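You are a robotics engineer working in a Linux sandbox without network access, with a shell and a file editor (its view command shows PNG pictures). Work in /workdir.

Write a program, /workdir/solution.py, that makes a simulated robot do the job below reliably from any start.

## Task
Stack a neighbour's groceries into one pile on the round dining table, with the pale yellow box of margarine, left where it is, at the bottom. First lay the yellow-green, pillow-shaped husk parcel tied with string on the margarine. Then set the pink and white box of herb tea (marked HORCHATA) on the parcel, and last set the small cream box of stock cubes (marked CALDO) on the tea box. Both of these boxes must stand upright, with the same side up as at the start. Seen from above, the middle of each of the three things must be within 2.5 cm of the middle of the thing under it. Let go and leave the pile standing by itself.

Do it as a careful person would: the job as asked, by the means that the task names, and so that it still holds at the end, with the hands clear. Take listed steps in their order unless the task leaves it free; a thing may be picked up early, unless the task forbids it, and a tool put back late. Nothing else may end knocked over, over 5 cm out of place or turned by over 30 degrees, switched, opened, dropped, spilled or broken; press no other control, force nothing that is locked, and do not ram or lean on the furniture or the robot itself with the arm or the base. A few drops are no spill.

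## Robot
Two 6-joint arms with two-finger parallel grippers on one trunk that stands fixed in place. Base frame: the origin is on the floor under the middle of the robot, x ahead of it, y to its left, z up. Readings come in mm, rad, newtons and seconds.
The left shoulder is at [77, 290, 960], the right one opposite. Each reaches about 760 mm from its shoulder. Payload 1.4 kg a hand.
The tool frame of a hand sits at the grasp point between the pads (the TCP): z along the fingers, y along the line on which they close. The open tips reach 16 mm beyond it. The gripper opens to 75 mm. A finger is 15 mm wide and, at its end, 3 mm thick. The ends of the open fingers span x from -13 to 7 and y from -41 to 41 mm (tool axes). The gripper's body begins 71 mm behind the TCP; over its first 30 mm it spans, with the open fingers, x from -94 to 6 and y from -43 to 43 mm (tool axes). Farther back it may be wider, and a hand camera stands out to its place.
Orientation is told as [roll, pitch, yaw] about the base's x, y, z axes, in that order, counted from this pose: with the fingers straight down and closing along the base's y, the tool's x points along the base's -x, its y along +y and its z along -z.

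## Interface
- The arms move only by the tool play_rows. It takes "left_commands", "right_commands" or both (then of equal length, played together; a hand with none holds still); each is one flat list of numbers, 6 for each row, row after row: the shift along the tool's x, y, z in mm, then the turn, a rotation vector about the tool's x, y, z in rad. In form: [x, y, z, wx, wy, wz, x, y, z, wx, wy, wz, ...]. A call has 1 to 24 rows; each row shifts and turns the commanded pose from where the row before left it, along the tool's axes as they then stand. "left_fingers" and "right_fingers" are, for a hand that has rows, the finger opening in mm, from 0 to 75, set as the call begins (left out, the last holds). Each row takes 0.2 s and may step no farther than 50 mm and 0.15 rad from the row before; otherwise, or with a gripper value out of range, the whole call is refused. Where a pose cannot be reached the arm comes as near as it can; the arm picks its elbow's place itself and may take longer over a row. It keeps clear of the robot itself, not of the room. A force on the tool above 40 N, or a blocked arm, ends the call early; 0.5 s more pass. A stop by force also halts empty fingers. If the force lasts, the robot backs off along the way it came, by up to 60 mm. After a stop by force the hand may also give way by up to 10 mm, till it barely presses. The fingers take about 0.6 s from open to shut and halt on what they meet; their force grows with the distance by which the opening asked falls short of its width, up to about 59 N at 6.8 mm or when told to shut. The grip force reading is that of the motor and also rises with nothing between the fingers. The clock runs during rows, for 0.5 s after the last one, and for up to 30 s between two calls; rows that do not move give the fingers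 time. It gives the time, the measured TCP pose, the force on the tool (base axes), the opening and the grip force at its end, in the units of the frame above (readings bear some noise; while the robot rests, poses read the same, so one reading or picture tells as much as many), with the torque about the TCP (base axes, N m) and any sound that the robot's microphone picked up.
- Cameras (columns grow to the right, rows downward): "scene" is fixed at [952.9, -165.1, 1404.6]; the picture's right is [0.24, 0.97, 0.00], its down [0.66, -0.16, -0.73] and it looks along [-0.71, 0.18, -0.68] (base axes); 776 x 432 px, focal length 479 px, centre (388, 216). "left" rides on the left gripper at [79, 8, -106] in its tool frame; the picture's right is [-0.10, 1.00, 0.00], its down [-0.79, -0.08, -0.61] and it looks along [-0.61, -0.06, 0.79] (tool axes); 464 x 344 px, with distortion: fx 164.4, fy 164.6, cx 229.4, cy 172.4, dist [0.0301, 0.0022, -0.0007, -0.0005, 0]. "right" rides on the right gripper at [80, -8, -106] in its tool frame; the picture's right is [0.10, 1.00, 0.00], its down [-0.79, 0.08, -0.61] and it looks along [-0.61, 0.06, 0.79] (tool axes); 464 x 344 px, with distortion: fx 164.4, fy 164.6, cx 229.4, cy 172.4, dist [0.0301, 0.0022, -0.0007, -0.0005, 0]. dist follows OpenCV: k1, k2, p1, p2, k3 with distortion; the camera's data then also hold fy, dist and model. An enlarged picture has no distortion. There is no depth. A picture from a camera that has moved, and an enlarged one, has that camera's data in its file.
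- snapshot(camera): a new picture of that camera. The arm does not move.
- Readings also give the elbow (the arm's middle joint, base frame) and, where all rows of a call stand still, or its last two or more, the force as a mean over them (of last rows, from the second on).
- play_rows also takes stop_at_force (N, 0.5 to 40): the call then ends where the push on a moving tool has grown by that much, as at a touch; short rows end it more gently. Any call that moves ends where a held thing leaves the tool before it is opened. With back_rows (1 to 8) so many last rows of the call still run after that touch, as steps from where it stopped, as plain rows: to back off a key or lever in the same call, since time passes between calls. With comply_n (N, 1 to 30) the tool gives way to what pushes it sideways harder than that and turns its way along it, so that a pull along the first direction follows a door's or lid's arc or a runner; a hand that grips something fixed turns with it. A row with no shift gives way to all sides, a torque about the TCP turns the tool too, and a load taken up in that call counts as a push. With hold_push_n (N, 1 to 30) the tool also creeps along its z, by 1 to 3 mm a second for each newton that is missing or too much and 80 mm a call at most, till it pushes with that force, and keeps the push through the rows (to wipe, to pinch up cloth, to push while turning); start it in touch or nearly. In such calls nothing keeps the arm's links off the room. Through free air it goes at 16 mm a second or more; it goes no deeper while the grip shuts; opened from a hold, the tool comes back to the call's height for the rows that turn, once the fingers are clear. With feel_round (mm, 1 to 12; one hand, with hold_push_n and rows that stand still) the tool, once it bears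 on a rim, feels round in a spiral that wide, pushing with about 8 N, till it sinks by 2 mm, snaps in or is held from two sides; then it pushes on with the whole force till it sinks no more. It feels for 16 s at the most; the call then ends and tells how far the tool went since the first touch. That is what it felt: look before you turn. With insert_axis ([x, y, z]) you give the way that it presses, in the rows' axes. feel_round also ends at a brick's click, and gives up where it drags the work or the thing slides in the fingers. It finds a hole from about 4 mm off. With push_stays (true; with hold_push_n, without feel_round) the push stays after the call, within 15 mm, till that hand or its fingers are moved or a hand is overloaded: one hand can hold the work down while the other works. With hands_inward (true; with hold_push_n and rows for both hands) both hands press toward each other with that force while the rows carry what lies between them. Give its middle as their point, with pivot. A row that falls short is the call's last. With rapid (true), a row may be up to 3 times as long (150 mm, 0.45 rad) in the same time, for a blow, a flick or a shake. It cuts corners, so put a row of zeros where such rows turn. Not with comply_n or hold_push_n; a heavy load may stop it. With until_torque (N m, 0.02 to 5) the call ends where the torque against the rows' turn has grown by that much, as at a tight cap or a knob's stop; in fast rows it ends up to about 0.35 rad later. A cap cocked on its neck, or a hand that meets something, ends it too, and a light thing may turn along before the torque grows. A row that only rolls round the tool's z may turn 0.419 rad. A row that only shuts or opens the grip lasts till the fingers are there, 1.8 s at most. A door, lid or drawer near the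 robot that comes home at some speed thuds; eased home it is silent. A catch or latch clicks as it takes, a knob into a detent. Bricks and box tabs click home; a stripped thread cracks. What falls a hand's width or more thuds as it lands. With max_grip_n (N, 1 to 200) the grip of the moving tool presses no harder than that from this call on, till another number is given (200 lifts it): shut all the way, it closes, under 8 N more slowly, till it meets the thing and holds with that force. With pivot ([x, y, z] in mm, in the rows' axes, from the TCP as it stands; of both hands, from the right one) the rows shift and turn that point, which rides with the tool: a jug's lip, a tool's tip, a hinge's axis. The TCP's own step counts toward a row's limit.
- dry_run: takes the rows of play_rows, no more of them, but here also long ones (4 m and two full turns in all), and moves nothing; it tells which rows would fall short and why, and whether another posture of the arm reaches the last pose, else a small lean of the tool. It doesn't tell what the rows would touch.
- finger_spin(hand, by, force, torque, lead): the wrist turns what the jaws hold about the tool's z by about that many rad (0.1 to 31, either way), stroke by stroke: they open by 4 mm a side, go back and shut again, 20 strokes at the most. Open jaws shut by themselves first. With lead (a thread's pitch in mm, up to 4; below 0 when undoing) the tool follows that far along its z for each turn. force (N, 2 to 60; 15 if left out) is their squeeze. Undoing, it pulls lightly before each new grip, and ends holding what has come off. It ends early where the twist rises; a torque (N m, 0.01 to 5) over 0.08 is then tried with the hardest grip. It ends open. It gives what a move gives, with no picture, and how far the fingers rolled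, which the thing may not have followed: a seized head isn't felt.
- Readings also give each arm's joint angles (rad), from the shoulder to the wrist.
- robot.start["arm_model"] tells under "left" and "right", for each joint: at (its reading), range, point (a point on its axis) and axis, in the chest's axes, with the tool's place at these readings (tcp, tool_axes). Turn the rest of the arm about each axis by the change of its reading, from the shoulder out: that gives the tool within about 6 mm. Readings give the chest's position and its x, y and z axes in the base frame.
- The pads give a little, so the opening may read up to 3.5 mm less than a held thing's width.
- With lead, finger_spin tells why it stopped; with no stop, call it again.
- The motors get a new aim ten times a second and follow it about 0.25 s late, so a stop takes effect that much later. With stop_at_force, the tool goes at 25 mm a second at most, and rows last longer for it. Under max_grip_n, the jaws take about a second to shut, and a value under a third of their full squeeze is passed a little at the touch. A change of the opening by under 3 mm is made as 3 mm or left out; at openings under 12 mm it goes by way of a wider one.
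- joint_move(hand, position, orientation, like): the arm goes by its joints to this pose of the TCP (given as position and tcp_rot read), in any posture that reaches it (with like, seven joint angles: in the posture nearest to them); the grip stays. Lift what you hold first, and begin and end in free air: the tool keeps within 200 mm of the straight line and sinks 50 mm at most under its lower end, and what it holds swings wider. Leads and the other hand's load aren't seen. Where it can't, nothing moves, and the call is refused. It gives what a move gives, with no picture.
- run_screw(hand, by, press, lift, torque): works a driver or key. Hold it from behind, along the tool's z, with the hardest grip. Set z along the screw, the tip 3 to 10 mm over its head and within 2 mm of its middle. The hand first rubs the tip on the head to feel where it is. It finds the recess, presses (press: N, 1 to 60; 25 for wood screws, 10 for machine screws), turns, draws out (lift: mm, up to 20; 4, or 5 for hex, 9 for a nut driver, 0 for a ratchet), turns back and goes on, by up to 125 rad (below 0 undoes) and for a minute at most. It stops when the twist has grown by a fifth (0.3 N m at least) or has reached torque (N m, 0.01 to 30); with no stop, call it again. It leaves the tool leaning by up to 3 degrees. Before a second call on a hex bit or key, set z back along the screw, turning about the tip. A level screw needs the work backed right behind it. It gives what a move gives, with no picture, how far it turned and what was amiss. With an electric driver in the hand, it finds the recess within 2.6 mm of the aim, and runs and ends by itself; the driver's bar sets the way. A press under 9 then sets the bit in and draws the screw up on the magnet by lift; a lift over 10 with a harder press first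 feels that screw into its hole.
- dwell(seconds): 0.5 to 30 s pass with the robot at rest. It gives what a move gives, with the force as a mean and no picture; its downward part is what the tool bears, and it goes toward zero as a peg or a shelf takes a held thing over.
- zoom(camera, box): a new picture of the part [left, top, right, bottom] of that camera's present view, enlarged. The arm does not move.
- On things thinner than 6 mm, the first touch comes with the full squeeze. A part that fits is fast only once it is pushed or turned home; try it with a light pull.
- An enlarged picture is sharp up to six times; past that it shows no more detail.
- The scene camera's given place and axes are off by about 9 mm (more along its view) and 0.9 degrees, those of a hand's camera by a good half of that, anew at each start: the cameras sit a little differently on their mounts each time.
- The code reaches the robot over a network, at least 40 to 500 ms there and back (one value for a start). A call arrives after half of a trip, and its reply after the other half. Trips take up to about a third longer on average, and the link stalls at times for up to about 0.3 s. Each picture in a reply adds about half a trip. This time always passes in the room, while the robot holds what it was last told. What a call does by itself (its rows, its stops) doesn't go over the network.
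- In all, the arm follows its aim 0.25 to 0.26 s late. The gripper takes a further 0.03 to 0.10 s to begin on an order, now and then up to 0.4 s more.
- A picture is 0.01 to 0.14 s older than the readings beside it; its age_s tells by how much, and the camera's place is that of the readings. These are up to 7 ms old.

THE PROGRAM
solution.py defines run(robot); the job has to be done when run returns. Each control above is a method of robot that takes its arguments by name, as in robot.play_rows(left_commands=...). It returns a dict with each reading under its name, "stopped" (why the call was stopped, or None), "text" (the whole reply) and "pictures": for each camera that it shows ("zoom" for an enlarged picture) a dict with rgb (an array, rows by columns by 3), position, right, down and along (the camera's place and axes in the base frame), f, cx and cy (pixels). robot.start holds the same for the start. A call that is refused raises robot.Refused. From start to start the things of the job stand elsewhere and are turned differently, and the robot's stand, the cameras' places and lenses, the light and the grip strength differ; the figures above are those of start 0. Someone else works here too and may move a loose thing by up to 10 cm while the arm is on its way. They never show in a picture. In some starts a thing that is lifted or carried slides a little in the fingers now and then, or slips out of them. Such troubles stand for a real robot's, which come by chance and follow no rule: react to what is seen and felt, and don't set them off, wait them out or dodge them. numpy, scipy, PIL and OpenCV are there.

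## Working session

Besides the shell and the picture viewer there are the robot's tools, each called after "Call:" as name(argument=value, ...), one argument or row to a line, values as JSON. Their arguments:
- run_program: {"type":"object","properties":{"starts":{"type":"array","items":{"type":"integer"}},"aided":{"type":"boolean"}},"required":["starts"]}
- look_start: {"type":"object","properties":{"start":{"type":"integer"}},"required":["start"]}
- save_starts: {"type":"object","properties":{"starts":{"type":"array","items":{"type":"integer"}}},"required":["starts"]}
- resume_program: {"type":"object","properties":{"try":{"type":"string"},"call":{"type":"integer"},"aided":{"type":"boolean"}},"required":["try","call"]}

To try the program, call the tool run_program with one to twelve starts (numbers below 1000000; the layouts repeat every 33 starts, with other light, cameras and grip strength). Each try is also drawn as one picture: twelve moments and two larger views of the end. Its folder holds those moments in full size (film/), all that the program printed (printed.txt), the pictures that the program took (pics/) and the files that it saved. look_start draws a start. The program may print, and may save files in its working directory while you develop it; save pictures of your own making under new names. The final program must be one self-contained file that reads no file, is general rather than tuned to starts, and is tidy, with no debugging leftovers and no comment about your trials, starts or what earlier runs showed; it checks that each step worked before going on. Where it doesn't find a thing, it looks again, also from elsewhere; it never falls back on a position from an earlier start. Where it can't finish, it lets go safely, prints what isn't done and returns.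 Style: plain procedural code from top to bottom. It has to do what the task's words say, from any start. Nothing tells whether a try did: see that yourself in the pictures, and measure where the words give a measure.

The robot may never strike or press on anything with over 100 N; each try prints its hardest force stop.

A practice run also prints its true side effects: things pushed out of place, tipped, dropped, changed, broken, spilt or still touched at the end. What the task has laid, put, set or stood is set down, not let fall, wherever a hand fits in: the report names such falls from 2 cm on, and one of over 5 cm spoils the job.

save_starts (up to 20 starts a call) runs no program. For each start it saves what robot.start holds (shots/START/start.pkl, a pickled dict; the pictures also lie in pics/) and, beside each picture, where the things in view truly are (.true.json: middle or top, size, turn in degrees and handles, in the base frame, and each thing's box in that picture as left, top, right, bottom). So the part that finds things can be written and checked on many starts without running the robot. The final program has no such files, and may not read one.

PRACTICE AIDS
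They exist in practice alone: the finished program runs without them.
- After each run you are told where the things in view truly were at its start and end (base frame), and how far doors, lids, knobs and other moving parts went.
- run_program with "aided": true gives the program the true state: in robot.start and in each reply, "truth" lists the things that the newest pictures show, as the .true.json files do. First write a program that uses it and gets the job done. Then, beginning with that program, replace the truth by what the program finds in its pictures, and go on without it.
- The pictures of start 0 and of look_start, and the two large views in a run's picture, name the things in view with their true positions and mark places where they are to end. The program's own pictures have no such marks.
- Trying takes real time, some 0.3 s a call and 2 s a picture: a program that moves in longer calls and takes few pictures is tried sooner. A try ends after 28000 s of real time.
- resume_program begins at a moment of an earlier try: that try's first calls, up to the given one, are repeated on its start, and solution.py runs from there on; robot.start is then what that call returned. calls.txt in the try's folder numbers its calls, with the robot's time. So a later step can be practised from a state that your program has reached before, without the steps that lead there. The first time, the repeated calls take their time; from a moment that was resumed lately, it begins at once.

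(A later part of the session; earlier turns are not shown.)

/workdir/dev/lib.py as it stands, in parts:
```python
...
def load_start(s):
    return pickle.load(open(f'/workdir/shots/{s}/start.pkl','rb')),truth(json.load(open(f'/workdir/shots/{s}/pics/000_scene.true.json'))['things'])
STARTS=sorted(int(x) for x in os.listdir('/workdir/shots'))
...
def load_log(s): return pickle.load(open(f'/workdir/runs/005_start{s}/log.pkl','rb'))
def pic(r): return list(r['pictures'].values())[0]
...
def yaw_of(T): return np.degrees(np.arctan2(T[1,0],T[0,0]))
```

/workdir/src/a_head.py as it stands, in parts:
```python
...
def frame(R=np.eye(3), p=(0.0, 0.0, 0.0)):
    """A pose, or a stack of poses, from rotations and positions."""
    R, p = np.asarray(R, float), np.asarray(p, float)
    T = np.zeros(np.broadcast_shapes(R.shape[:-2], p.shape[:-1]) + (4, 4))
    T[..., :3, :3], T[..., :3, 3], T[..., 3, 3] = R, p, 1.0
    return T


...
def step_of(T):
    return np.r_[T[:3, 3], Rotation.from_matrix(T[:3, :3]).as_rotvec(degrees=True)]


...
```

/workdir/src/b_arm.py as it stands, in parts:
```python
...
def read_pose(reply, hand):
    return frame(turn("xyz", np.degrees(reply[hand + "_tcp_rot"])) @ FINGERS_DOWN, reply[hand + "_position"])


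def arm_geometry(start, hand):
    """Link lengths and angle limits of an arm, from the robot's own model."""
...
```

```bash
cd /workdir; cat solution.py; cat dev/t_hand.py; cat dev/t_fing2.py; cat dev/feas.py; cat dev/kin.py
```

```text
import sys;sys.path.insert(0,'/workdir/dev')
from kin import *
from feas import truth
import pickle
def pose(r,h): return frame(rot('xyz',np.degrees(r[h+'_tcp_rot']))@FINGERS_DOWN,r[h+'_position'])
def px(c,P):
    d=P-c['position'];return np.stack([c['cx']+c['f']*(d@c['right'])/(d@c['along']),c['cy']+c['f']*(d@c['down'])/(d@c['along'])],-1)
def run(robot):
    log=[];last=[robot.start];W=truth(robot.start['truth']);cam=robot.start['pictures']['scene']
    arms={h:arm_geometry(robot.start,h) for h in('left','right')}
    def go(h,T,**k):
        A=pose(last[0],h);rv=Rotation.from_matrix(A[:3,:3].T@T[:3,:3]).as_rotvec();d=T[:3,3]-A[:3,3]
        n=min(24,int(max(np.linalg.norm(d)/35,np.linalg.norm(rv)/.12))+1);R=A[:3,:3];rows=[]
        for i in range(n):
            rows+=[*(R.T@d/n),*(rv/n)];R=R@Rotation.from_rotvec(rv/n).as_matrix()
        last[0]=r=robot.play_rows(**{h+'_commands':[float(x) for x in rows]},**k);B=pose(r,h)
        print(h,d.round(1),'err',(B-T)[:3,3].round(1),np.degrees(Rotation.from_matrix(B[:3,:3]@T[:3,:3].T).as_rotvec()).round(1),r['stopped'])
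    def shot(tag,h):
        r=robot.snapshot(camera=h);log.append((tag,h,last[0],r))
    def zoom(tag,h,box):
        r=robot.zoom(camera=h,box=[int(b) for b in box]);log.append((tag,h,last[0],r))
    def around(P,m):
        u=px(cam,P);return [*np.maximum(u.min(0)-m,0),*np.minimum(u.max(0)+m,[776,432])]
    log.append(('start',None,robot.start,robot.start))
    zoom('all','scene',around(np.array([T[:3,3] for T in W.values()]),55))
    zoom('parcelzoom','scene',around(W['parcel'][None,:3,3],40))
    def best(h,k,z,tilts):
        o=[]
        for flip in(0,180):
            for t in tilts:
                T=frame(p=(0,0,z))@W[k]@frame(rot('ZY',[flip,-t])@FINGERS_DOWN)
                o.append((min(reach(arms[h],np.array([T,frame(p=(0,0,-40))@T])).min(),20)-abs(t-25)*.05,len(o),T))
        return max(o)[2] if max(o)[0]>0 else None
    for h,ks in(('right',('parcel','margarine')),('left',('tea','cubes','margarine'))):
        home=pose(last[0],h)
        for k in ks:
            T=best(h,k,150,range(-20,60,5))
            if T is None: continue
            go(h,T);shot(k+'150',h)
            if k!='margarine':
                T=frame(p=(0,0,-55 if k!='parcel' else -75))@T;go(h,T);shot(k+'95',h)
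                go(h,T);shot(k+'95b',h)
                go(h,frame(p=(0,0,70))@T)
            else: shot(k+'scene','scene')
        if h=='right': go(h,home)
    T=frame(rot('ZY',[0,-20])@FINGERS_DOWN,(540,250,900));go('left',frame(p=(0,0,50))@T);go('left',T)
    zoom('fingers75','left',[90,100,370,310]);shot('fingers75s','left')
    pickle.dump(log,open('log.pkl','wb'))
from lib import *
import multiprocessing as mp
from t_fing2 import cal,mk
def one(s):
    L=load_log(s);o=[];ims=[];d=L[0][3]
    M={h:cal([mk(d['pictures'][h],d,h)])[1] for h in HANDS};W=truth(d['truth'])
    for t,h,m,r in L:
        if h not in HANDS or t[:7]=='fingers': continue
        W.update(truth(r['truth']))
        read=read_pose(m,h);v=make_view(pic(r),read@M[h]);t0=time.time()
        def bodies(tool):
            B=[];N=[];v['pose']=tool@M[h]
            for k in W:
                P,T,sh=visible_outline(v,k,W[k],hand_solids(tool,75)+[solid(j,W[j]) for j in W if j!=k])
                if sh>.2: B.append((W[k],P,T,[.5,.5,0,0,0,.3]));N.append(k)
            return B,N
        B,N=bodies(read)
        if not B: continue
        f=align(v,B,frame(p=read[:3,3]),[8,8,8,3,3,3]);tool=inv(f['common'])@read
        B,N=bodies(tool)
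        if not B: continue
        f=align(v,B,frame(p=tool[:3,3]),[4,4,4,1.5,1.5,1.5]);tool=inv(f['common'])@tool;v['pose']=tool@M[h]
        e=np.r_[(tool-read)[:3,3],step_of(tool@inv(read))[3:]]
        arm=arm_geometry(d,h);dq=np.degrees(posture(arm,tool)[0]-posture(arm,read)[0])
        o.append((s,h,t,e,dq,dict(zip(N,f['support'])),read,tool,time.time()-t0))
        im=canvas(v,1)
        for b,p in zip(B,f['poses']): dots(im,v,place(p,b[1])[::2],(0,0,255),1)
        cv2.putText(im,f'{s}{h[0]} {t}',(5,335),0,.6,(0,255,0),1)
        if t[-1]!='b': ims.append(im)
    return o,ims
if __name__=='__main__':
    R=mp.Pool(2).map(one,DS);pickle.dump(R,open('hand.pkl','wb'))
    for o,_ in R[:5]:
        for s,h,t,e,dq,sup,_,_,dt in o: print(s,h[0],t.ljust(12),e,dq,' '.join(f'{k[0]}{x:.2f}' for k,x in sup.items()))
    print(np.mean([x[-1] for o,_ in R for x in o]))
    sheet(R[0][1]+R[1][1][:5],4)
from lib import *
import multiprocessing as mp
def tool_pose(r,h): return frame(turn('xyz',np.degrees(r[h+'_tcp_rot']))@FINGERS_DOWN,r[h+'_position'])
X=np.array([[-41.2, 37.5, -36.2], [-16.6, 37.5, 0.8], [-4.1, 37.5, 14.2], [6.4, 37.3, 13.5], [7.4, 39.6, 13.0], [8.2, 43.8, -15.0], [8.5, 51.2, -33.1], [9.7, 58.2, -53.5]])
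def pts(X):
    P=[];T=[]
    for i,(a,b) in enumerate(zip(X[:-1],X[1:])):
        n=max(2,int(np.linalg.norm(b-a)/2));P.append(a+(np.arange(n)[:,None]+.5)/n*(b-a));T.append(np.tile(unit(b-a),(n,1)))
    P=np.concatenate(P);T=np.concatenate(T);m=[1,-1,1]
    return np.r_[P,P*m],np.r_[T,T*m]
P,T=pts(X)
def cal(vs):
    v=dict(vs[0]);v['rgb']=np.mean([x['rgb'] for x in vs],0);v['fields']=[np.mean([x['fields'][i] for x in vs],0) for i in range(3)]
    f=align(v,[(np.eye(4),P,T,np.zeros(6))],v['pose'],[4,4,5,.35,.35,.35])
    M=inv(f['common'])@v['pose']
    return np.r_[step_of(f['common'])[:3],f['support'][0]],M
def mk(r,m,h):
    v=make_view(r);v['pose']=inv(tool_pose(m,h))@v['pose'];return v
def one(s):
    L=load_log(s);o=''
    for h in HANDS:
        vs=[mk(L[0][3]['pictures'][h],L[0][3],h)]+[mk(pic(r),m,h) for t,c,m,r in L if c==h and t!='fingers75' and t[-1]!='b']
        ref=cal(vs)[0]
        z=[cal([mk(pic(r),m,h)])[0] for t,c,m,r in L if c==h and t=='fingers75']
        one=[cal([v])[0] for v in vs]
        o+=f'{s:2d} {h[0]} all{ref[:3]} {ref[3]:.2f} '+(f'zoom{z[0][:3]-ref[:3]}' if z else '')+' two%s'%(cal(vs[:2])[0][:3]-ref[:3])+' singles '+' '.join(f'{np.linalg.norm((x-ref)[:3]):.1f}/{x[3]:.2f}' for x in one)+'\n'
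    return o
def two(s):
    d,_=load_start(s);return [cal([mk(d['pictures'][h],d,h)])[0] for h in HANDS]
if __name__=='__main__':
    p=mp.Pool(2)
    for o in p.imap(one,DS): print(o,end='')
    A=np.array(p.map(two,STARTS));print(A.mean(0),A.std(0),np.sort(A[...,3].ravel())[:10]*100)
import sys;sys.path.insert(0,'dev')
from kin import *
import pickle,json,os
N={'humita in its husk':'parcel','box of margarine':'margarine','box of herb tea':'tea','box of stock cubes':'cubes'}
def truth(L):
    return {N[t['name']]:frame(rot('z',t['yaw']+90*(N[t['name']]=='parcel')),[*t['centre'][:2],sum(t['foot_top_z'])/2]) for t in L if t['name'] in N}
if __name__=='__main__':
  L=pickle.load(open('runs/004_start0/log.pkl','rb'));d=pickle.load(open('shots/0/start.pkl','rb'))
  arm=arm_geometry(d,'right');print(arm)
  for r,_,_ in L[::2]:
    a,s,_=arm_angles(arm,frame(rot('xyz',np.degrees(r['right_tcp_rot']))@FINGERS_DOWN,r['right_position'])[None])
    print(((a[0]-arm['zero'])*arm['sign']).round(3),r['right_joint angles'],s.round())
  for s in sorted(int(x) for x in os.listdir('shots')):
    d=pickle.load(open(f'shots/{s}/start.pkl','rb'));W=truth(json.load(open(f'shots/{s}/pics/000_scene.true.json'))['things'])
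    arms={h:arm_geometry(d,h) for h in('left','right')}
    top=805;o=f'{s:2d} '
    for k in('parcel','tea','cubes'):
        H=SIZES[k][2];gz={'parcel':2,'tea':10,'cubes':7}[k];adv={'parcel':6,'tea':0,'cubes':0}[k]
        S,nf=hand_spheres(min(75,SIZES[k][1]+18));opts=[]
        goal=np.array([*W['margarine'][:2,3],top+H/2])
        for h in arms:
          for flip in(0,180):
            for tilt in range(-30,66,5):
                R=rot('ZY',[flip,-tilt])@FINGERS_DOWN;G=frame(R,np.array([0,0,gz])-adv*R[:,2]);T=W[k]@G
                Ts=np.array([frame(p=(0,0,z))@T for z in(0,60)])
                m=reach(arms[h],Ts).min()
                if m<0: continue
                P=apply(Ts,S[:,:3]);cl=min((box_distance(P,W[j],SIZES[j])-S[:,3]).min() for j in W if j!=k)
                cl=min(cl,(P[:,nf:,2]-S[nf:,3]).min()-760)
                Tp=np.array([[frame(rot('z',y),goal+[0,0,z])@G for z in(0,30)] for y in range(0,360,10)])
                mp=reach(arms[h],Tp.reshape(-1,4,4)).reshape(-1,2).min(1).max()
                opts.append((min(m,mp,15)+min(cl,10)-abs(tilt)*.05,h[0],tilt,round(m),round(mp),round(cl)))
        o+=f'| {k} {max(opts)[1:] if opts else None}'.ljust(38)
        W[k]=frame(W['margarine'][:3,:3],goal);top+=H
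    print(o)
import numpy as np
from scipy.spatial.transform import Rotation
TABLE_Z=760.
SIZES={'margarine':(110.,60.,45.),'parcel':(100.,55.,28.),'tea':(120.,60.,70.),'cubes':(70.,30.,50.)}
FINGERS_DOWN=np.diag([-1.,1.,-1.])
UP=np.array([0.,0.,1.])
def frame(R=np.eye(3),p=(0,0,0)):
    T=np.eye(4);T[:3,:3]=R;T[:3,3]=p;return T
def rot(axes,deg): return Rotation.from_euler(axes,deg,degrees=True).as_matrix()
def apply(T,P): return P@np.swapaxes(T[...,:3,:3],-1,-2)+T[...,None,:3,3]
def arm_geometry(start,hand):
    m=start['arm_model'][hand]
    pt=np.array(m['point'])+start['chest position'];ax=np.array(m['axis']);R=np.array(m['tool_axes']).T
    tcp=np.array(m['tcp'])+start['chest position']
    wrist=pt[6]+ax[6]*((pt[5]-pt[6])@ax[6])
    arm=dict(base=np.array([*pt[0,:2],pt[1,2]]),offset=np.linalg.norm((pt[1]-pt[0])[:2]),upper=np.linalg.norm(pt[3]-pt[1]),fore=np.linalg.norm(pt[4]-pt[3]),
             neck=np.linalg.norm(wrist-pt[4]),wrist=(wrist-tcp)@R)
    a,_,_=arm_angles(arm,frame(R,tcp)[None])
    j=[0,1,3,4,5,6]
    side=np.cross(UP,[np.cos(a[0,0]),np.sin(a[0,0]),0])
    sign=np.sign([ax[0]@UP,ax[1]@side,ax[3]@side,ax[4]@side,ax[5]@np.cross(R[:,2],side),ax[6]@R[:,2]])
    arm['limits']=np.sort(a[0][:,None]+sign[:,None]*(np.array(m['range'])[j]-np.array(m['at'])[j,None]),axis=1)
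    arm['zero']=a[0]-sign*np.array(m['at'])[j];arm['sign']=sign
    return arm
def arm_angles(arm,T):
    wrist=apply(T,arm['wrist'][None])[:,0]
    d=wrist-arm['base'];turn=np.arctan2(d[:,1],d[:,0])
    out=np.stack([np.cos(turn),np.sin(turn),0*turn],1);side=np.cross(UP,out)
    z=T[:,:3,2]
    lean=np.arcsin(np.clip((z*side).sum(1),-1,1))
    pitch=np.arctan2((z*out).sum(1),z[:,2])%(2*np.pi)
    r=(d*out).sum(1)-arm['offset']-arm['neck']*np.sin(pitch);h=d[:,2]-arm['neck']*np.cos(pitch)
    span=np.hypot(r,h);a,b=arm['upper'],arm['fore']
    bend=np.arccos(np.clip((span**2-a*a-b*b)/(2*a*b),-1,1))
    rise=np.arctan2(r,h)-np.arctan2(b*np.sin(bend),a+b*np.cos(bend))
    hinge=out*np.cos(pitch)[:,None]-UP*np.sin(pitch)[:,None]
    roll=np.arctan2(-(T[:,:3,1]*hinge).sum(1),(T[:,:3,0]*hinge).sum(1))
    shoulder=arm['base']+arm['offset']*out
    elbow=shoulder+a*(out*np.sin(rise)[:,None]+UP*np.cos(rise)[:,None])
    neck=shoulder+out*r[:,None]+UP*h[:,None]
    return np.stack([turn,rise,bend,pitch-rise-bend,lean,roll],1),a+b-span,np.stack([shoulder,elbow,neck,wrist],1)
def reach(arm,T):
    a,spare,_=arm_angles(arm,T)
    return np.minimum(spare,np.minimum(a-arm['limits'][:,0],arm['limits'][:,1]-a).min(1)*150)
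def hand_spheres(opening):
    S=[]
    for z in(16,6,-6,-20,-34,-48,-62):
        t=16-z
        for x in np.linspace(-13-.9*t,7,2+t//25):
            for y in(-1,1): S.append((x,y*(opening/2+3+.27*t),z,0))
    nf=len(S);w=max(45,opening/2+24)-12
    S+=[(x,y,z,12) for x in np.linspace(-82,-4,5) for y in np.linspace(-w,w,6) for z in(-76,-92)]
    S+=[(-44,0,z,r) for z,r in((-120,36),(-150,40),(-180,50))]
    S+=[(x,0,-122,9) for x in(10,30,50,70)]+[(87,0,-116,22)]
    return np.array(S,float),nf
def box_distance(P,T,size):
    q=np.abs((P-T[:3,3])@T[:3,:3])-np.array(size)/2
    return np.linalg.norm(np.maximum(q,0),axis=-1)+np.minimum(q.max(-1),0)
```

View /workdir/start0/pics/000_scene.png

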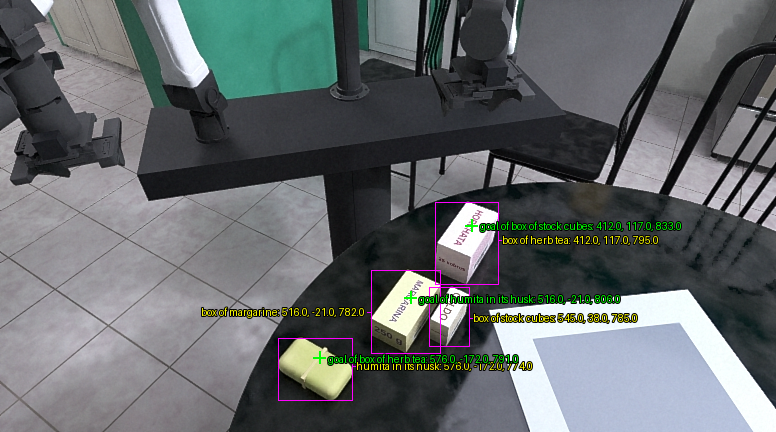

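View /workdir/dev/v.png

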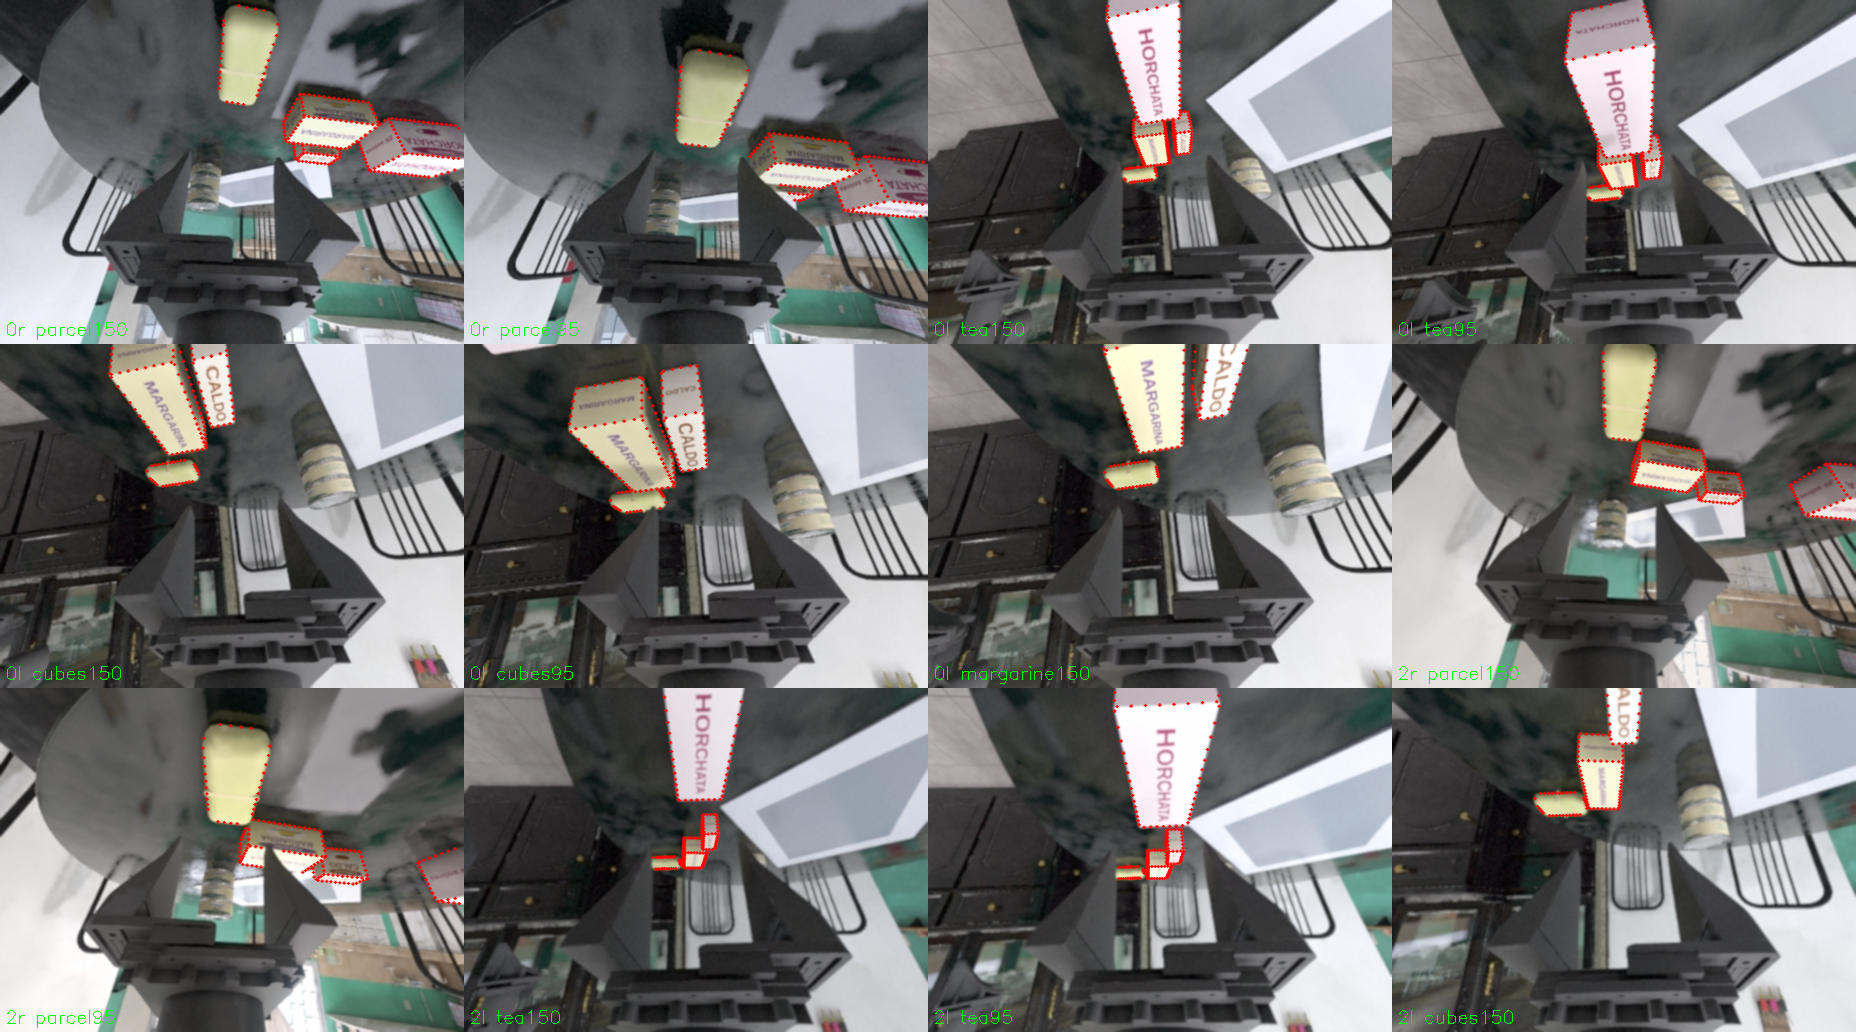

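```bash
cd /workdir/dev; cat t_find.py; export OMP_NUM_THREADS=1; python -c "
from lib import *
R=pickle.load(open('hand.pkl','rb'))
for o,_ in R[5:]:
    for s,h,t,e,dq,sup,_,_,dt in o: print(s,h[0],t.ljust(12),e,dq,' '.join(f'{k[0]}{x:.2f}' for k,x in sup.items()))
"
```

```text
from lib import *
import multiprocessing as mp
def one(s):
    d,W=load_start(s);v=make_view(d['pictures']['scene']);o=f'{s:2d}';t=time.time();rows=[]
    for k in PILE:
        res=[]
        for T in guesses(v,k,np.eye(3),760,((140,-560),(840,480)),[]):
            P,Tn,sh=visible_outline(v,k,T,[])
            f=max((refine(v,[(T,P,Tn,np.zeros(6))],T,[6,6,4,0,0,5],st) for st in [np.zeros(6)]),key=lambda f:f['merit'])
            T=f['common']@T
            who=[j for j in W if np.linalg.norm((W[j]-T)[:2,3])<45]
            res.append((f['support'][0],who[0] if who else '-',tint(v,k,T,[]),np.linalg.norm((W[k]-T)[:2,3]),(yaw_of(T)-yaw_of(W[k])+90)%180-90))
            rows.append((s,k,*res[-1]))
        good=[r for r in res if r[1]==k];bad=[r for r in res if r[1]!=k]
        g=max(good,key=lambda r:r[0]) if good else None;b=max(bad,key=lambda r:r[0]) if bad else (0,'-')
        o+=f' |{k[:3]} '+(f'{g[0]:.2f} e{g[3]:2.0f},{g[4]:2.0f} y{g[2][0]*100:3.0f} r{g[2][1]*100:3.0f}' if g else 'MISSED')+f' ({b[0]:.2f}{b[1][:1]})'
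    return o+f' {time.time()-t:.0f}s',rows
if __name__=='__main__':
    R=[]
    for o,r in mp.Pool(2).imap(one,STARTS): print(o);R+=r
    pickle.dump(R,open('find.pkl','wb'))
12 r parcel150    [ 0.5 -5.4 -5.  -1.2  4.5  2.1] [-0.7  4.8 -7.   7.5  0.6 -2.9] p0.91 m0.81 t0.70 c0.57
12 r parcel95     [ 0.2 -5.9 -5.4 -1.1  4.4  2. ] [-0.8  4.1 -6.3  7.4  0.7 -2.8] p0.87 m0.78 t0.70 c0.41
12 r parcel95b    [ 0.1 -5.9 -5.2 -1.1  4.4  2. ] [-0.8  4.1 -6.3  7.4  0.7 -2.8] p0.87 m0.79 t0.66 c0.36
12 r margarine150 [  4.6 -13.5  -6.8  -4.1   3.6   2.4] [-1.5  4.4 -6.4  7.5  0.7 -4. ] m0.91 t0.84 c0.69
12 l tea150       [-1.6 -3.2  2.3  0.1 -1.5 -0.4] [-1.1 -1.1  0.8 -1.   1.1 -0.4] p0.86 m0.90 t0.94 c0.84
12 l tea95        [-1.1 -2.3  2.8 -0.2 -1.4 -0.4] [-0.7 -1.2  0.9 -1.   0.6 -0.1] p0.79 m0.90 t0.96 c0.82
12 l tea95b       [-1.3 -2.2  2.5 -0.2 -1.3 -0.4] [-0.7 -1.2  1.  -1.   0.5 -0.1] p0.82 m0.91 t0.95 c0.81
12 l cubes150     [-0.5 -0.1  2.1  0.  -1.3 -0.3] [-0.2 -1.6  2.7 -2.2  0.5  0.4] p0.90 c0.97
12 l cubes95      [-0.3  0.8  2.2  0.2 -1.  -0.2] [-0.1 -1.   1.6 -1.3  0.5  0.4] p0.87 c0.95
12 l cubes95b     [-0.7  0.1  2.3  0.2 -1.  -0.1] [-0.2 -1.   1.5 -1.2  0.6  0.3] p0.85 c0.94
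12 l margarine150 [-0.6 -1.6  1.6 -0.9 -0.8 -0.2] [-0.2 -1.4  2.  -1.8 -0.1  0. ] m0.95 t0.86 c0.78
14 r parcel150    [-1.   2.9  2.6  0.3  0.3 -4.9] [ 0.8 -1.3  2.  -2.  -3.   5.2] p0.83 m0.93 c0.75
14 r parcel95     [-2.8  1.8  2.7  0.7 -0.1 -5.3] [ 0.7 -2.2  4.  -3.7 -3.1  5.5] p0.81 m0.70 c0.66
14 r parcel95b    [-2.5  2.4  2.   0.5  0.1 -5.2] [ 0.8 -1.9  3.4 -3.3 -3.2  5.5] p0.82 m0.71 c0.69
14 r margarine150 [-0.6  5.4  2.1  0.2 -0.7 -5. ] [ 1.  -0.9  1.4 -1.9 -2.8  5.4] p0.89 m0.97 c0.68
14 l tea150       [ 1.6  6.4 -4.4  1.4  1.9 -0.2] [ 1.2  2.  -1.2  1.7 -0.2  1.5] p0.86 m0.82 t0.96 c0.82
14 l tea95        [ 2.   6.4 -4.2  1.5  1.9 -0.2] [ 1.2  2.2 -1.5  1.9 -0.2  1.5] p0.85 m0.81 t0.97 c0.83
14 l tea95b       [ 1.9  6.  -4.   1.4  1.9 -0.4] [ 1.2  2.2 -1.5  1.9 -0.3  1.6] p0.84 m0.78 t0.97 c0.83
14 l cubes150     [ 2.7  5.3 -4.1  1.8  2.1 -0.4] [ 0.6  3.  -4.5  4.3  0.2  1.1] p0.90 m0.90 c0.94
14 l cubes95      [ 2.   6.2 -3.6  1.8  1.9 -0.3] [ 0.6  2.3 -3.5  3.8  0.3  1.1] p0.92 m0.88 c0.94
14 l cubes95b     [ 2.   6.4 -4.   1.8  1.9 -0.3] [ 0.6  2.2 -3.4  3.7  0.3  1.1] p0.90 m0.88 c0.94
22 r parcel150    [-0.7 -2.3  0.1  0.9  1.4 -2.2] [-0.6  0.6 -1.   1.2  0.5  1.9] p0.89 m0.81 t0.70 c0.60
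22 r parcel95     [-0.8 -2.1 -0.9  1.1  1.6 -1.9] [-0.7  0.8 -1.2  1.4  0.8  1.7] p0.86 m0.78 t0.70 c0.52
22 r parcel95b    [-0.6 -1.6 -0.5  1.1  1.6 -2. ] [-0.6  0.7 -1.2  1.3  0.7  1.8] p0.86 m0.76 t0.63
22 r margarine150 [ 0.9 -2.7 -3.2 -0.9  1.7 -1.7] [-0.4  1.5 -2.   2.2  0.   1.5] m0.95 t0.75 c0.86
22 l tea150       [ 1.   2.1 -1.   3.8 -0.5 -0.7] [-2.6  0.5 -0.3  0.   4.3 -0.5] p0.89 m0.82 t0.96 c0.76
22 l tea95        [ 1.4  2.9 -0.4  3.6 -0.2 -0.6] [-2.2  0.8 -0.7  0.4  3.9 -0.1] p0.81 m0.83 t0.96 c0.73
22 l tea95b       [ 1.7  3.2 -0.2  3.6 -0.2 -0.6] [-2.   0.8 -0.7  0.4  3.8 -0.1] p0.83 m0.83 t0.97 c0.76
22 l cubes150     [ 3.4 -1.2 -3.5  3.7 -0.9 -0.4] [-1.1  3.5 -5.8  3.6  3.6  0.9] p0.91 c0.93
22 l cubes95      [ 0.9 -0.9 -5.6  4.1 -0.3 -0.7] [-1.2  2.9 -4.3  3.5  3.5  0.9] p0.85 c0.92
22 l cubes95b     [ 3.  -0.7 -3.6  3.9 -0.7 -0.6] [-1.1  2.8 -4.5  3.2  3.6  0.9] p0.85 c0.94
22 l margarine150 [ 3.2  1.2 -2.3  3.9 -1.6 -1.7] [-1.3  1.5 -2.1  1.6  4.1  0.4] p0.90 m0.92 c0.83
23 r parcel150    [-0.6  0.5  2.4  1.5 -0.7 -1.2] [-0.2 -1.7  2.8 -2.5  0.4  1.3] p0.86 m0.88 c0.82
23 r parcel95     [-0.3 -0.8  1.9  1.5 -0.6 -1.3] [-0.3 -1.5  2.7 -2.6  0.5  1.3] p0.86 m0.81 c0.79
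23 r parcel95b    [-0.8 -0.1  1.7  1.6 -0.7 -1.1] [-0.3 -1.7  2.9 -2.8  0.6  1.2] p0.85 m0.82 c0.77
23 r margarine150 [-1.   3.2  0.1  1.4 -0.1 -0.9] [ 0.1 -0.9  1.7 -2.   0.4  1.4] p0.88 m0.97 t0.80 c0.83
23 l tea150       [ 1.1  2.  -2.   0.5 -0.7 -1.3] [ 0.2 -0.2  0.7 -0.6  0.2  1.6] p0.88 m0.80 t0.96 c0.84
23 l tea95        [ 1.3  1.7 -1.4  0.4 -0.4 -1.4] [ 0.4  0.2  0.2 -0.3 -0.3  1.9] p0.87 m0.78 t0.95 c0.84
23 l tea95b       [ 1.5  2.1 -1.3  0.3 -0.3 -1.4] [ 0.6  0.2  0.2 -0.3 -0.4  2. ] p0.84 m0.78 t0.96 c0.81
23 l cubes150     [ 1.   2.2 -1.5  0.6 -0.5 -1.4] [ 0.2 -0.   0.4 -0.3  0.   1.8] p0.89 m0.89 c0.93
23 l cubes95      [ 1.3  2.9 -1.4  0.6 -0.4 -1.4] [ 0.3  0.1  0.2 -0.1 -0.1  1.8] p0.92 m0.86 c0.93
23 l cubes95b     [ 1.   1.8 -1.2  0.5 -0.5 -1.4] [ 0.1  0.   0.2 -0.3  0.   1.7] p0.91 m0.85 t0.98 c0.93
23 l margarine150 [ 1.5  1.  -2.   0.3  1.3 -1.4] [ 0.5  1.  -1.4  1.3 -0.7  1.9] p0.92 m0.93 t0.83 c0.79
25 l tea150       [ 1.5 -4.2  3.2  1.1 -3.4  0. ] [-1.9 -2.1  1.9 -2.9  2.6 -0.9] p0.82 m0.83 t0.97 c0.85
25 l tea95        [ 1.1 -2.7  4.8  1.  -3.3 -0.1] [-1.5 -2.3  2.  -2.6  2.3 -0.5] p0.77 m0.75 t0.96 c0.83
25 l tea95b       [ 1.1 -2.8  4.5  1.1 -3.4 -0.2] [-1.6 -2.4  2.1 -2.8  2.4 -0.5] p0.73 m0.75 t0.95 c0.86
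25 l cubes150     [ 1.8 -4.4  4.6  0.4 -3.2  0. ] [-1.2 -1.6  2.  -2.9  2.3 -0.2] p0.92 m0.87 c0.95
25 l cubes95      [ 0.9 -4.2  4.2  0.5 -3.4  0. ] [-1.3 -1.8  2.5 -3.3  2.5 -0.3] p0.80 m0.86 c0.94
25 l cubes95b     [ 0.7 -4.7  4.5  0.4 -3.3 -0.1] [-1.3 -1.8  2.4 -3.3  2.4 -0.2] p0.79 m0.86 c0.95
27 r parcel150    [ 0.9  6.2 -3.6 -0.4  1.8  3.9] [ 2.7  1.4 -0.2  0.6 -0.7 -1.7] p0.76 m0.77 t0.76 c0.65
27 r parcel95     [-0.   5.8 -3.4 -0.4  1.8  3.7] [ 2.3  1.6 -0.4  0.7 -0.6 -1.8] p0.41 m0.65 c0.68
27 r parcel95b    [ 0.1  6.4 -3.6 -0.3  1.9  3.9] [ 2.5  1.7 -0.5  0.7 -0.6 -1.8] p0.38 m0.65 c0.67
27 r margarine150 [ 0.4  0.7 -3.3 -1.6  1.9  3.8] [ 1.2  2.2 -1.   0.9 -0.5 -3.1] p0.98 m0.91 t0.81 c0.71
27 l tea150       [ 0.9  4.2 -3.2  2.1 -0.1  0.1] [-0.2  0.9 -0.6  1.3  1.5  0.2] p0.83 m0.66 t0.97 c0.82
27 l tea95        [ 1.4  4.2 -2.8  2.2  0.   0.1] [-0.1  1.  -1.   1.6  1.4  0.3] p0.87 m0.64 t0.96 c0.79
27 l tea95b       [ 1.7  4.3 -2.7  2.1  0.1 -0. ] [ 0.   1.1 -1.1  1.7  1.3  0.5] p0.80 m0.64 t0.96 c0.80
27 l cubes150     [ 3.7  4.1 -6.8  2.5 -0.   0.3] [ 0.2  2.2 -3.2  3.3  1.1  0.5] p0.89 m0.83 c0.96
27 l cubes95      [ 3.6  5.8 -7.3  2.6  0.   0.5] [ 0.2  1.7 -2.2  3.   1.2  0.5] p0.88 m0.79 c0.94
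27 l cubes95b     [ 4.4  5.6 -6.4  2.5 -0.1  0.4] [ 0.3  1.7 -2.4  3.1  1.1  0.6] p0.92 m0.79 c0.94
28 r parcel150    [-1.6 -4.2 -8.5 -2.4  3.2 -0.6] [ 0.1  4.2 -6.9  6.6 -1.4 -0. ] p0.86 m0.87
28 r parcel95     [  5.2 -12.9  -1.7  -3.5   3.3   0.5] [ -0.9   5.  -10.6  10.4  -1.2  -2.4] p0.41 m0.68
28 r parcel95b    [ -1.4  -5.7 -10.2  -2.3   3.5  -0.5] [-0.2  3.7 -6.   6.4 -1.  -0.2] p0.91 m0.74
28 r margarine150 [ 1.9 -8.7 -9.8 -2.5  1.6 -0.1] [-0.6  2.1 -2.2  2.6 -0.6 -0.9] p0.88 m0.95
28 l tea150       [-1.4 -1.7  0.6 -1.   0.  -1.1] [ 0.5 -0.2  0.1  0.3 -1.5  1.2] p0.83 m0.83 t0.97 c0.87
28 l tea95        [-1.  -1.4  0.5 -1.1  0.1 -0.9] [ 0.6 -0.1  0.   0.3 -1.6  1.1] p0.75 m0.82 t0.97 c0.86
28 l tea95b       [-0.7 -1.1  0.5 -1.1  0.2 -0.9] [ 0.8  0.  -0.1  0.4 -1.7  1.2] p0.76 m0.81 t0.97 c0.87
28 l cubes150     [-0.4 -1.4  0.9 -1.1  0.1 -0.9] [ 0.5  0.  -0.2  0.4 -1.5  0.9] p0.85 m0.84 t0.91 c0.94
28 l cubes95      [-0.4 -0.8  0.8 -1.1  0.  -0.9] [ 0.6 -0.  -0.1  0.3 -1.5  1.1] p0.76 m0.83 t0.88 c0.94
28 l cubes95b     [-0.5 -0.7  1.1 -1.1 -0.  -0.9] [ 0.6 -0.1 -0.1  0.4 -1.6  1.2] p0.71 m0.85 t0.86 c0.94
28 l margarine150 [-0.2  1.  -3.  -0.3  1.1 -1.2] [ 0.5  0.6 -0.5  0.4 -1.5  1.3] p0.92 m0.97
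```

```bash
cd /workdir/dev; export OMP_NUM_THREADS=1; python -c "
from lib import *
for s in STARTS:
    d,W=load_start(s);o=f'{s:2d} '
    for h in HANDS:
        a=arm_geometry(d,h);T=read_pose(d,h);x,y=T[:2,3]-a['base'][:2]
        o+=f'{h[0]} az{np.degrees(np.arctan2(y,x)):4.0f} r{np.hypot(x,y):4.0f} z{T[2,3]:5.0f} | '
    o+=' '.join(f'{k[0]}({W[k][0,3]:.0f},{W[k][1,3]:.0f},{yaw_of(W[k]):.0f})' for k in PILE)+' cam'+str(np.round(d['pictures']['scene']['position']))
    print(o)
print(a)
print(json.load(open('/workdir/shots/0/pics/000_scene.true.json')))
L=load_log(0)
print(L[3][3].keys()); print(L[3][2]['text'])
for t,h,m,r in L:
    if h in HANDS:
        p=pic(r);print(t,h,step_of(inv(read_pose(m,h))@frame(np.column_stack([p[a] for a in ('right','down','along')]),p['position'])),m[h+'_ft_force'])
"
```

```text
 0 l az -34 r 296 z 1001 | r az -37 r 258 z  964 | m(516,-21,-45) p(576,-172,45) t(412,117,-45) c(545,38,-45) cam[ 953. -165. 1405.]
 1 l az -31 r 271 z 1017 | r az -37 r 261 z  996 | m(447,-69,-140) p(569,-190,45) t(272,130,-45) c(406,42,-45) cam[ 821. -148. 1566.]
 2 l az -36 r 306 z  966 | r az -39 r 263 z 1022 | m(589,-91,-50) p(576,-218,45) t(363,148,-45) c(532,17,-45) cam[ 960. -302. 1382.]
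 3 l az -16 r 279 z  966 | r az -26 r 261 z 1010 | m(520,19,-35) p(558,-109,45) t(334,217,-45) c(457,146,-45) cam[  59. -679. 1902.]
 4 l az   5 r 291 z  966 | r az -25 r 260 z  964 | m(497,32,48) p(620,-56,45) t(300,195,-45) c(421,178,-45) cam[ 801. -256. 1573.]
 5 l az -38 r 328 z  967 | r az -43 r 261 z 1017 | m(501,-73,128) p(598,-296,45) t(331,99,-45) c(415,-4,-45) cam[ 657. -638. 1543.]
 6 l az -13 r 261 z  964 | r az -28 r 259 z  963 | m(539,-3,-114) p(600,-183,45) t(314,246,-45) c(477,116,-45) cam[ 930. -428. 1351.]
 8 l az -46 r 273 z 1020 | r az -43 r 256 z 1021 | m(488,-89,27) p(537,-246,45) t(284,83,-45) c(434,-6,-45) cam[ 840. -427. 1433.]
 9 l az -17 r 285 z  967 | r az -28 r 259 z  964 | m(504,12,-71) p(461,-121,45) t(337,213,-45) c(421,96,-45) cam[ 513. -601. 1488.]
10 l az -11 r 251 z 1030 | r az -27 r 261 z  996 | m(443,8,-175) p(493,-153,45) t(247,178,-45) c(344,175,-45) cam[ 843. -427. 1361.]
11 l az -32 r 283 z  966 | r az -36 r 260 z  964 | m(515,-21,48) p(636,-159,45) t(322,122,-45) c(459,56,-45) cam[ 967. -430. 1369.]
12 l az -36 r 311 z  967 | r az -36 r 259 z  993 | m(408,19,-137) p(491,-200,45) t(340,139,-45) c(542,8,-45) cam[ 347.  626. 1350.]
13 l az -32 r 276 z 1030 | r az -35 r 262 z  964 | m(542,-46,145) p(566,-192,45) t(262,168,-45) c(420,58,-45) cam[ 421. -649. 1530.]
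14 l az -18 r 293 z  966 | r az -34 r 259 z  964 | m(527,-59,-136) p(612,-140,45) t(302,161,-45) c(481,64,-45) cam[  95. -828. 1877.]
15 l az -32 r 279 z 1021 | r az -35 r 259 z 1013 | m(399,-33,-49) p(544,-152,45) t(262,129,-45) c(433,51,-45) cam[ 189. -556. 1621.]
16 l az -32 r 282 z  995 | r az -31 r 259 z  963 | m(462,-13,-103) p(537,-215,45) t(285,189,-45) c(366,116,-45) cam[ 451. -576. 1560.]
17 l az -33 r 290 z  967 | r az  36 r 304 z  966 | m(507,-120,-72) p(329,-185,0) t(517,231,-90) c(542,6,-90) cam[ 918. -308. 1312.]
18 l az -16 r 276 z  966 | r az -30 r 260 z  993 | m(499,-12,-54) p(490,-174,45) t(292,138,-45) c(326,202,-45) cam[ 160. -523. 1611.]
19 l az -29 r 259 z 1013 | r az -27 r 261 z  991 | m(470,19,48) p(496,-108,45) t(284,200,-45) c(397,108,-45) cam[1163. -178. 1677.]
20 l az -32 r 279 z  997 | r az -32 r 261 z  964 | m(516,-47,80) p(622,-221,45) t(281,251,-45) c(421,15,-45) cam[ 175.  681. 1414.]
21 l az -22 r 312 z  967 | r az -37 r 259 z 1021 | m(585,-83,14) p(630,-241,45) t(375,148,-45) c(508,76,-45) cam[ 976. -250. 1458.]
22 l az -19 r 293 z  966 | r az -29 r 262 z  965 | m(378,60,61) p(482,-218,45) t(269,244,-45) c(499,16,-45) cam[ 576. -415. 1600.]
23 l az -10 r 241 z  988 | r az -24 r 261 z  964 | m(435,26,-129) p(502,-44,45) t(262,197,-45) c(366,118,-45) cam[ 146. -519. 1583.]
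24 l az -30 r 266 z 1010 | r az -27 r 260 z  964 | m(485,-18,161) p(581,-219,45) t(259,240,-45) c(371,165,-45) cam[ 495. -608. 1560.]
25 l az -30 r 262 z 1004 | r az -35 r 259 z  963 | m(590,-68,-77) p(721,-242,45) t(370,197,-45) c(453,68,-45) cam[ 848. -609. 1520.]
26 l az -18 r 287 z  967 | r az -31 r 261 z  964 | m(436,-8,-130) p(502,-205,45) t(314,199,-45) c(375,74,-45) cam[ 842. -411. 1386.]
27 l az -57 r 388 z  968 | r az -14 r 185 z 1025 | m(277,-303,-168) p(235,-385,0) t(282,38,-90) c(292,-197,-90) cam[ 785.  -63. 1440.]
28 l az -13 r 257 z 1025 | r az -20 r 259 z  962 | m(498,26,-178) p(578,-90,45) t(269,248,-45) c(347,260,-45) cam[  95. -470. 1602.]
29 l az -15 r 268 z  966 | r az -23 r 260 z  964 | m(339,94,29) p(494,-61,45) t(235,219,-45) c(464,45,-45) cam[ 793.  -58. 1553.]
30 l az -14 r 264 z  966 | r az -29 r 260 z  964 | m(427,16,12) p(579,-220,45) t(267,199,-45) c(382,127,-45) cam[ 790.  -40. 1615.]
31 l az -27 r 235 z 1025 | r az -22 r 261 z  964 | m(518,31,-124) p(443,-87,45) t(297,238,-45) c(443,172,-45) cam[ 874. -414. 1353.]
32 l az -10 r 238 z 1007 | r az -24 r 262 z  965 | m(465,-27,74) p(569,-71,45) t(256,270,-45) c(438,101,-45) cam[ 868. -204. 1483.]
{'base': array([  60.1, -300.1,  959.8]), 'offset': np.float64(19.991998399359673), 'upper': np.float64(264.0125375810777), 'fore': np.float64(252.23332452314858), 'neck': np.float64(73.96542603609181), 'wrist': array([[ -44.1,    0. , -166.3]]), 'limits': array([[-2.6,  3. ],
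       [-1.5,  2.1],
       [-0.2,  2.8],
       [-1.3,  1.8],
       [-1.5,  1.5],
       [-2.1,  2.1]])}
{'time_s': 0.0, 'things': [{'name': 'humita in its husk', 'centre': [576.0, -172.0, 774.0], 'size': [55.0, 100.0, 28.0], 'yaw': -45.0, 'tilt': 0, 'foot_top_z': [760.0, 788.0], 'box': [278, 338, 352, 400]}, {'name': 'box of margarine', 'centre': [516.0, -21.0, 782.0], 'size': [110.0, 60.0, 45.0], 'yaw': -45.0, 'tilt': 0, 'foot_top_z': [760.0, 805.0], 'box': [371, 270, 440, 353]}, {'name': 'box of herb tea', 'centre': [412.0, 117.0, 795.0], 'size': [120.0, 60.0, 70.0], 'yaw': -45.0, 'tilt': 0, 'foot_top_z': [760.0, 830.0], 'box': [435, 202, 498, 284]}, {'name': 'box of stock cubes', 'centre': [545.0, 38.0, 785.0], 'size': [70.0, 30.0, 50.0], 'yaw': -45.0, 'tilt': 0, 'foot_top_z': [760.0, 810.0], 'box': [429, 287, 469, 346]}]}
dict_keys(['stopped', 'text', 'taken', 'truth', 'pictures'])
clock: 4.1
left_position: [304.9, 133.2, 1000.7]
left_tcp_rot: [-0.009, 0.0, -0.004]
left_ft_force: [0.7, 0.1, -0.4]
left_moment: [0.01, 0.02, 0.02]
left_gripper_width: 75.0
left_finger_force: 0.2
left_joint angles: [0.52, 0.236, 0.0, 1.478, 1.424, 1.564, 0.517]
left_elbow: [131.1, 259.1, 1217.0]
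right_position: [575.5, -174.6, 928.0]
right_tcp_rot: [-0.01, -0.532, 0.777]
right_ft_force: [-12.1, -2.6, -2.2]
right_moment: [-0.02, -0.07, -0.05]
right_gripper_width: 75.0
right_finger_force: 0.0
right_joint angles: [0.194, 0.777, 0.0, 0.99, 0.911, 1.297, -0.515]
right_elbow: [260.9, -261.1, 1147.9]
right joints allow a turn about the tool's z of: [2.618, -1.571]
chest position: [0.0, -0.2, 959.9]
chest axes: [[1.0, 0.0, 0.0], [0.0, 1.0, 0.0], [0.0, 0.0, 1.0]]
parcel150 right [  79.1   -7.9 -105.7  -30.5  -27.9   81.1] [-12.1, -2.6, -2.2]
parcel95 right [  78.9   -7.3 -105.5  -30.5  -27.7   81.1] [1.6, -0.1, 2.6]
parcel95b right [  79.1   -7.8 -105.8  -30.4  -27.7   81.1] [0.9, 0.8, 2.4]
tea150 left [  79.4    9.5 -106.3  -28.4  -31.5   91.8] [0.2, -0.6, 2.5]
tea95 left [  79.5    9.5 -106.1  -28.4  -31.4   91.8] [0.6, 0.7, 3.0]
tea95b left [  79.5    9.4 -105.8  -28.4  -31.5   91.8] [-2.2, 1.1, 0.6]
cubes150 left [  78.9    9.2 -106.4  -28.6  -31.5   91.6] [-11.1, 5.1, -4.3]
cubes95 left [  79.9    9.5 -106.1  -28.4  -31.3   91.7] [-7.7, 4.8, -0.5]
cubes95b left [  79.4    9.3 -106.   -28.5  -31.4   91.7] [-6.7, 3.3, -0.2]
margarine150 left [  79.     8.2 -106.1  -28.3  -31.4   91.8] [4.1, -2.4, 1.9]
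fingers75 left [  78.5    9.5 -105.5  -28.5  -31.3   91.7] [-5.4, 0.6, 0.1]
fingers75s left [  78.6    9.4 -105.5  -28.4  -31.3   91.7] [-5.4, 0.6, 0.1]
```

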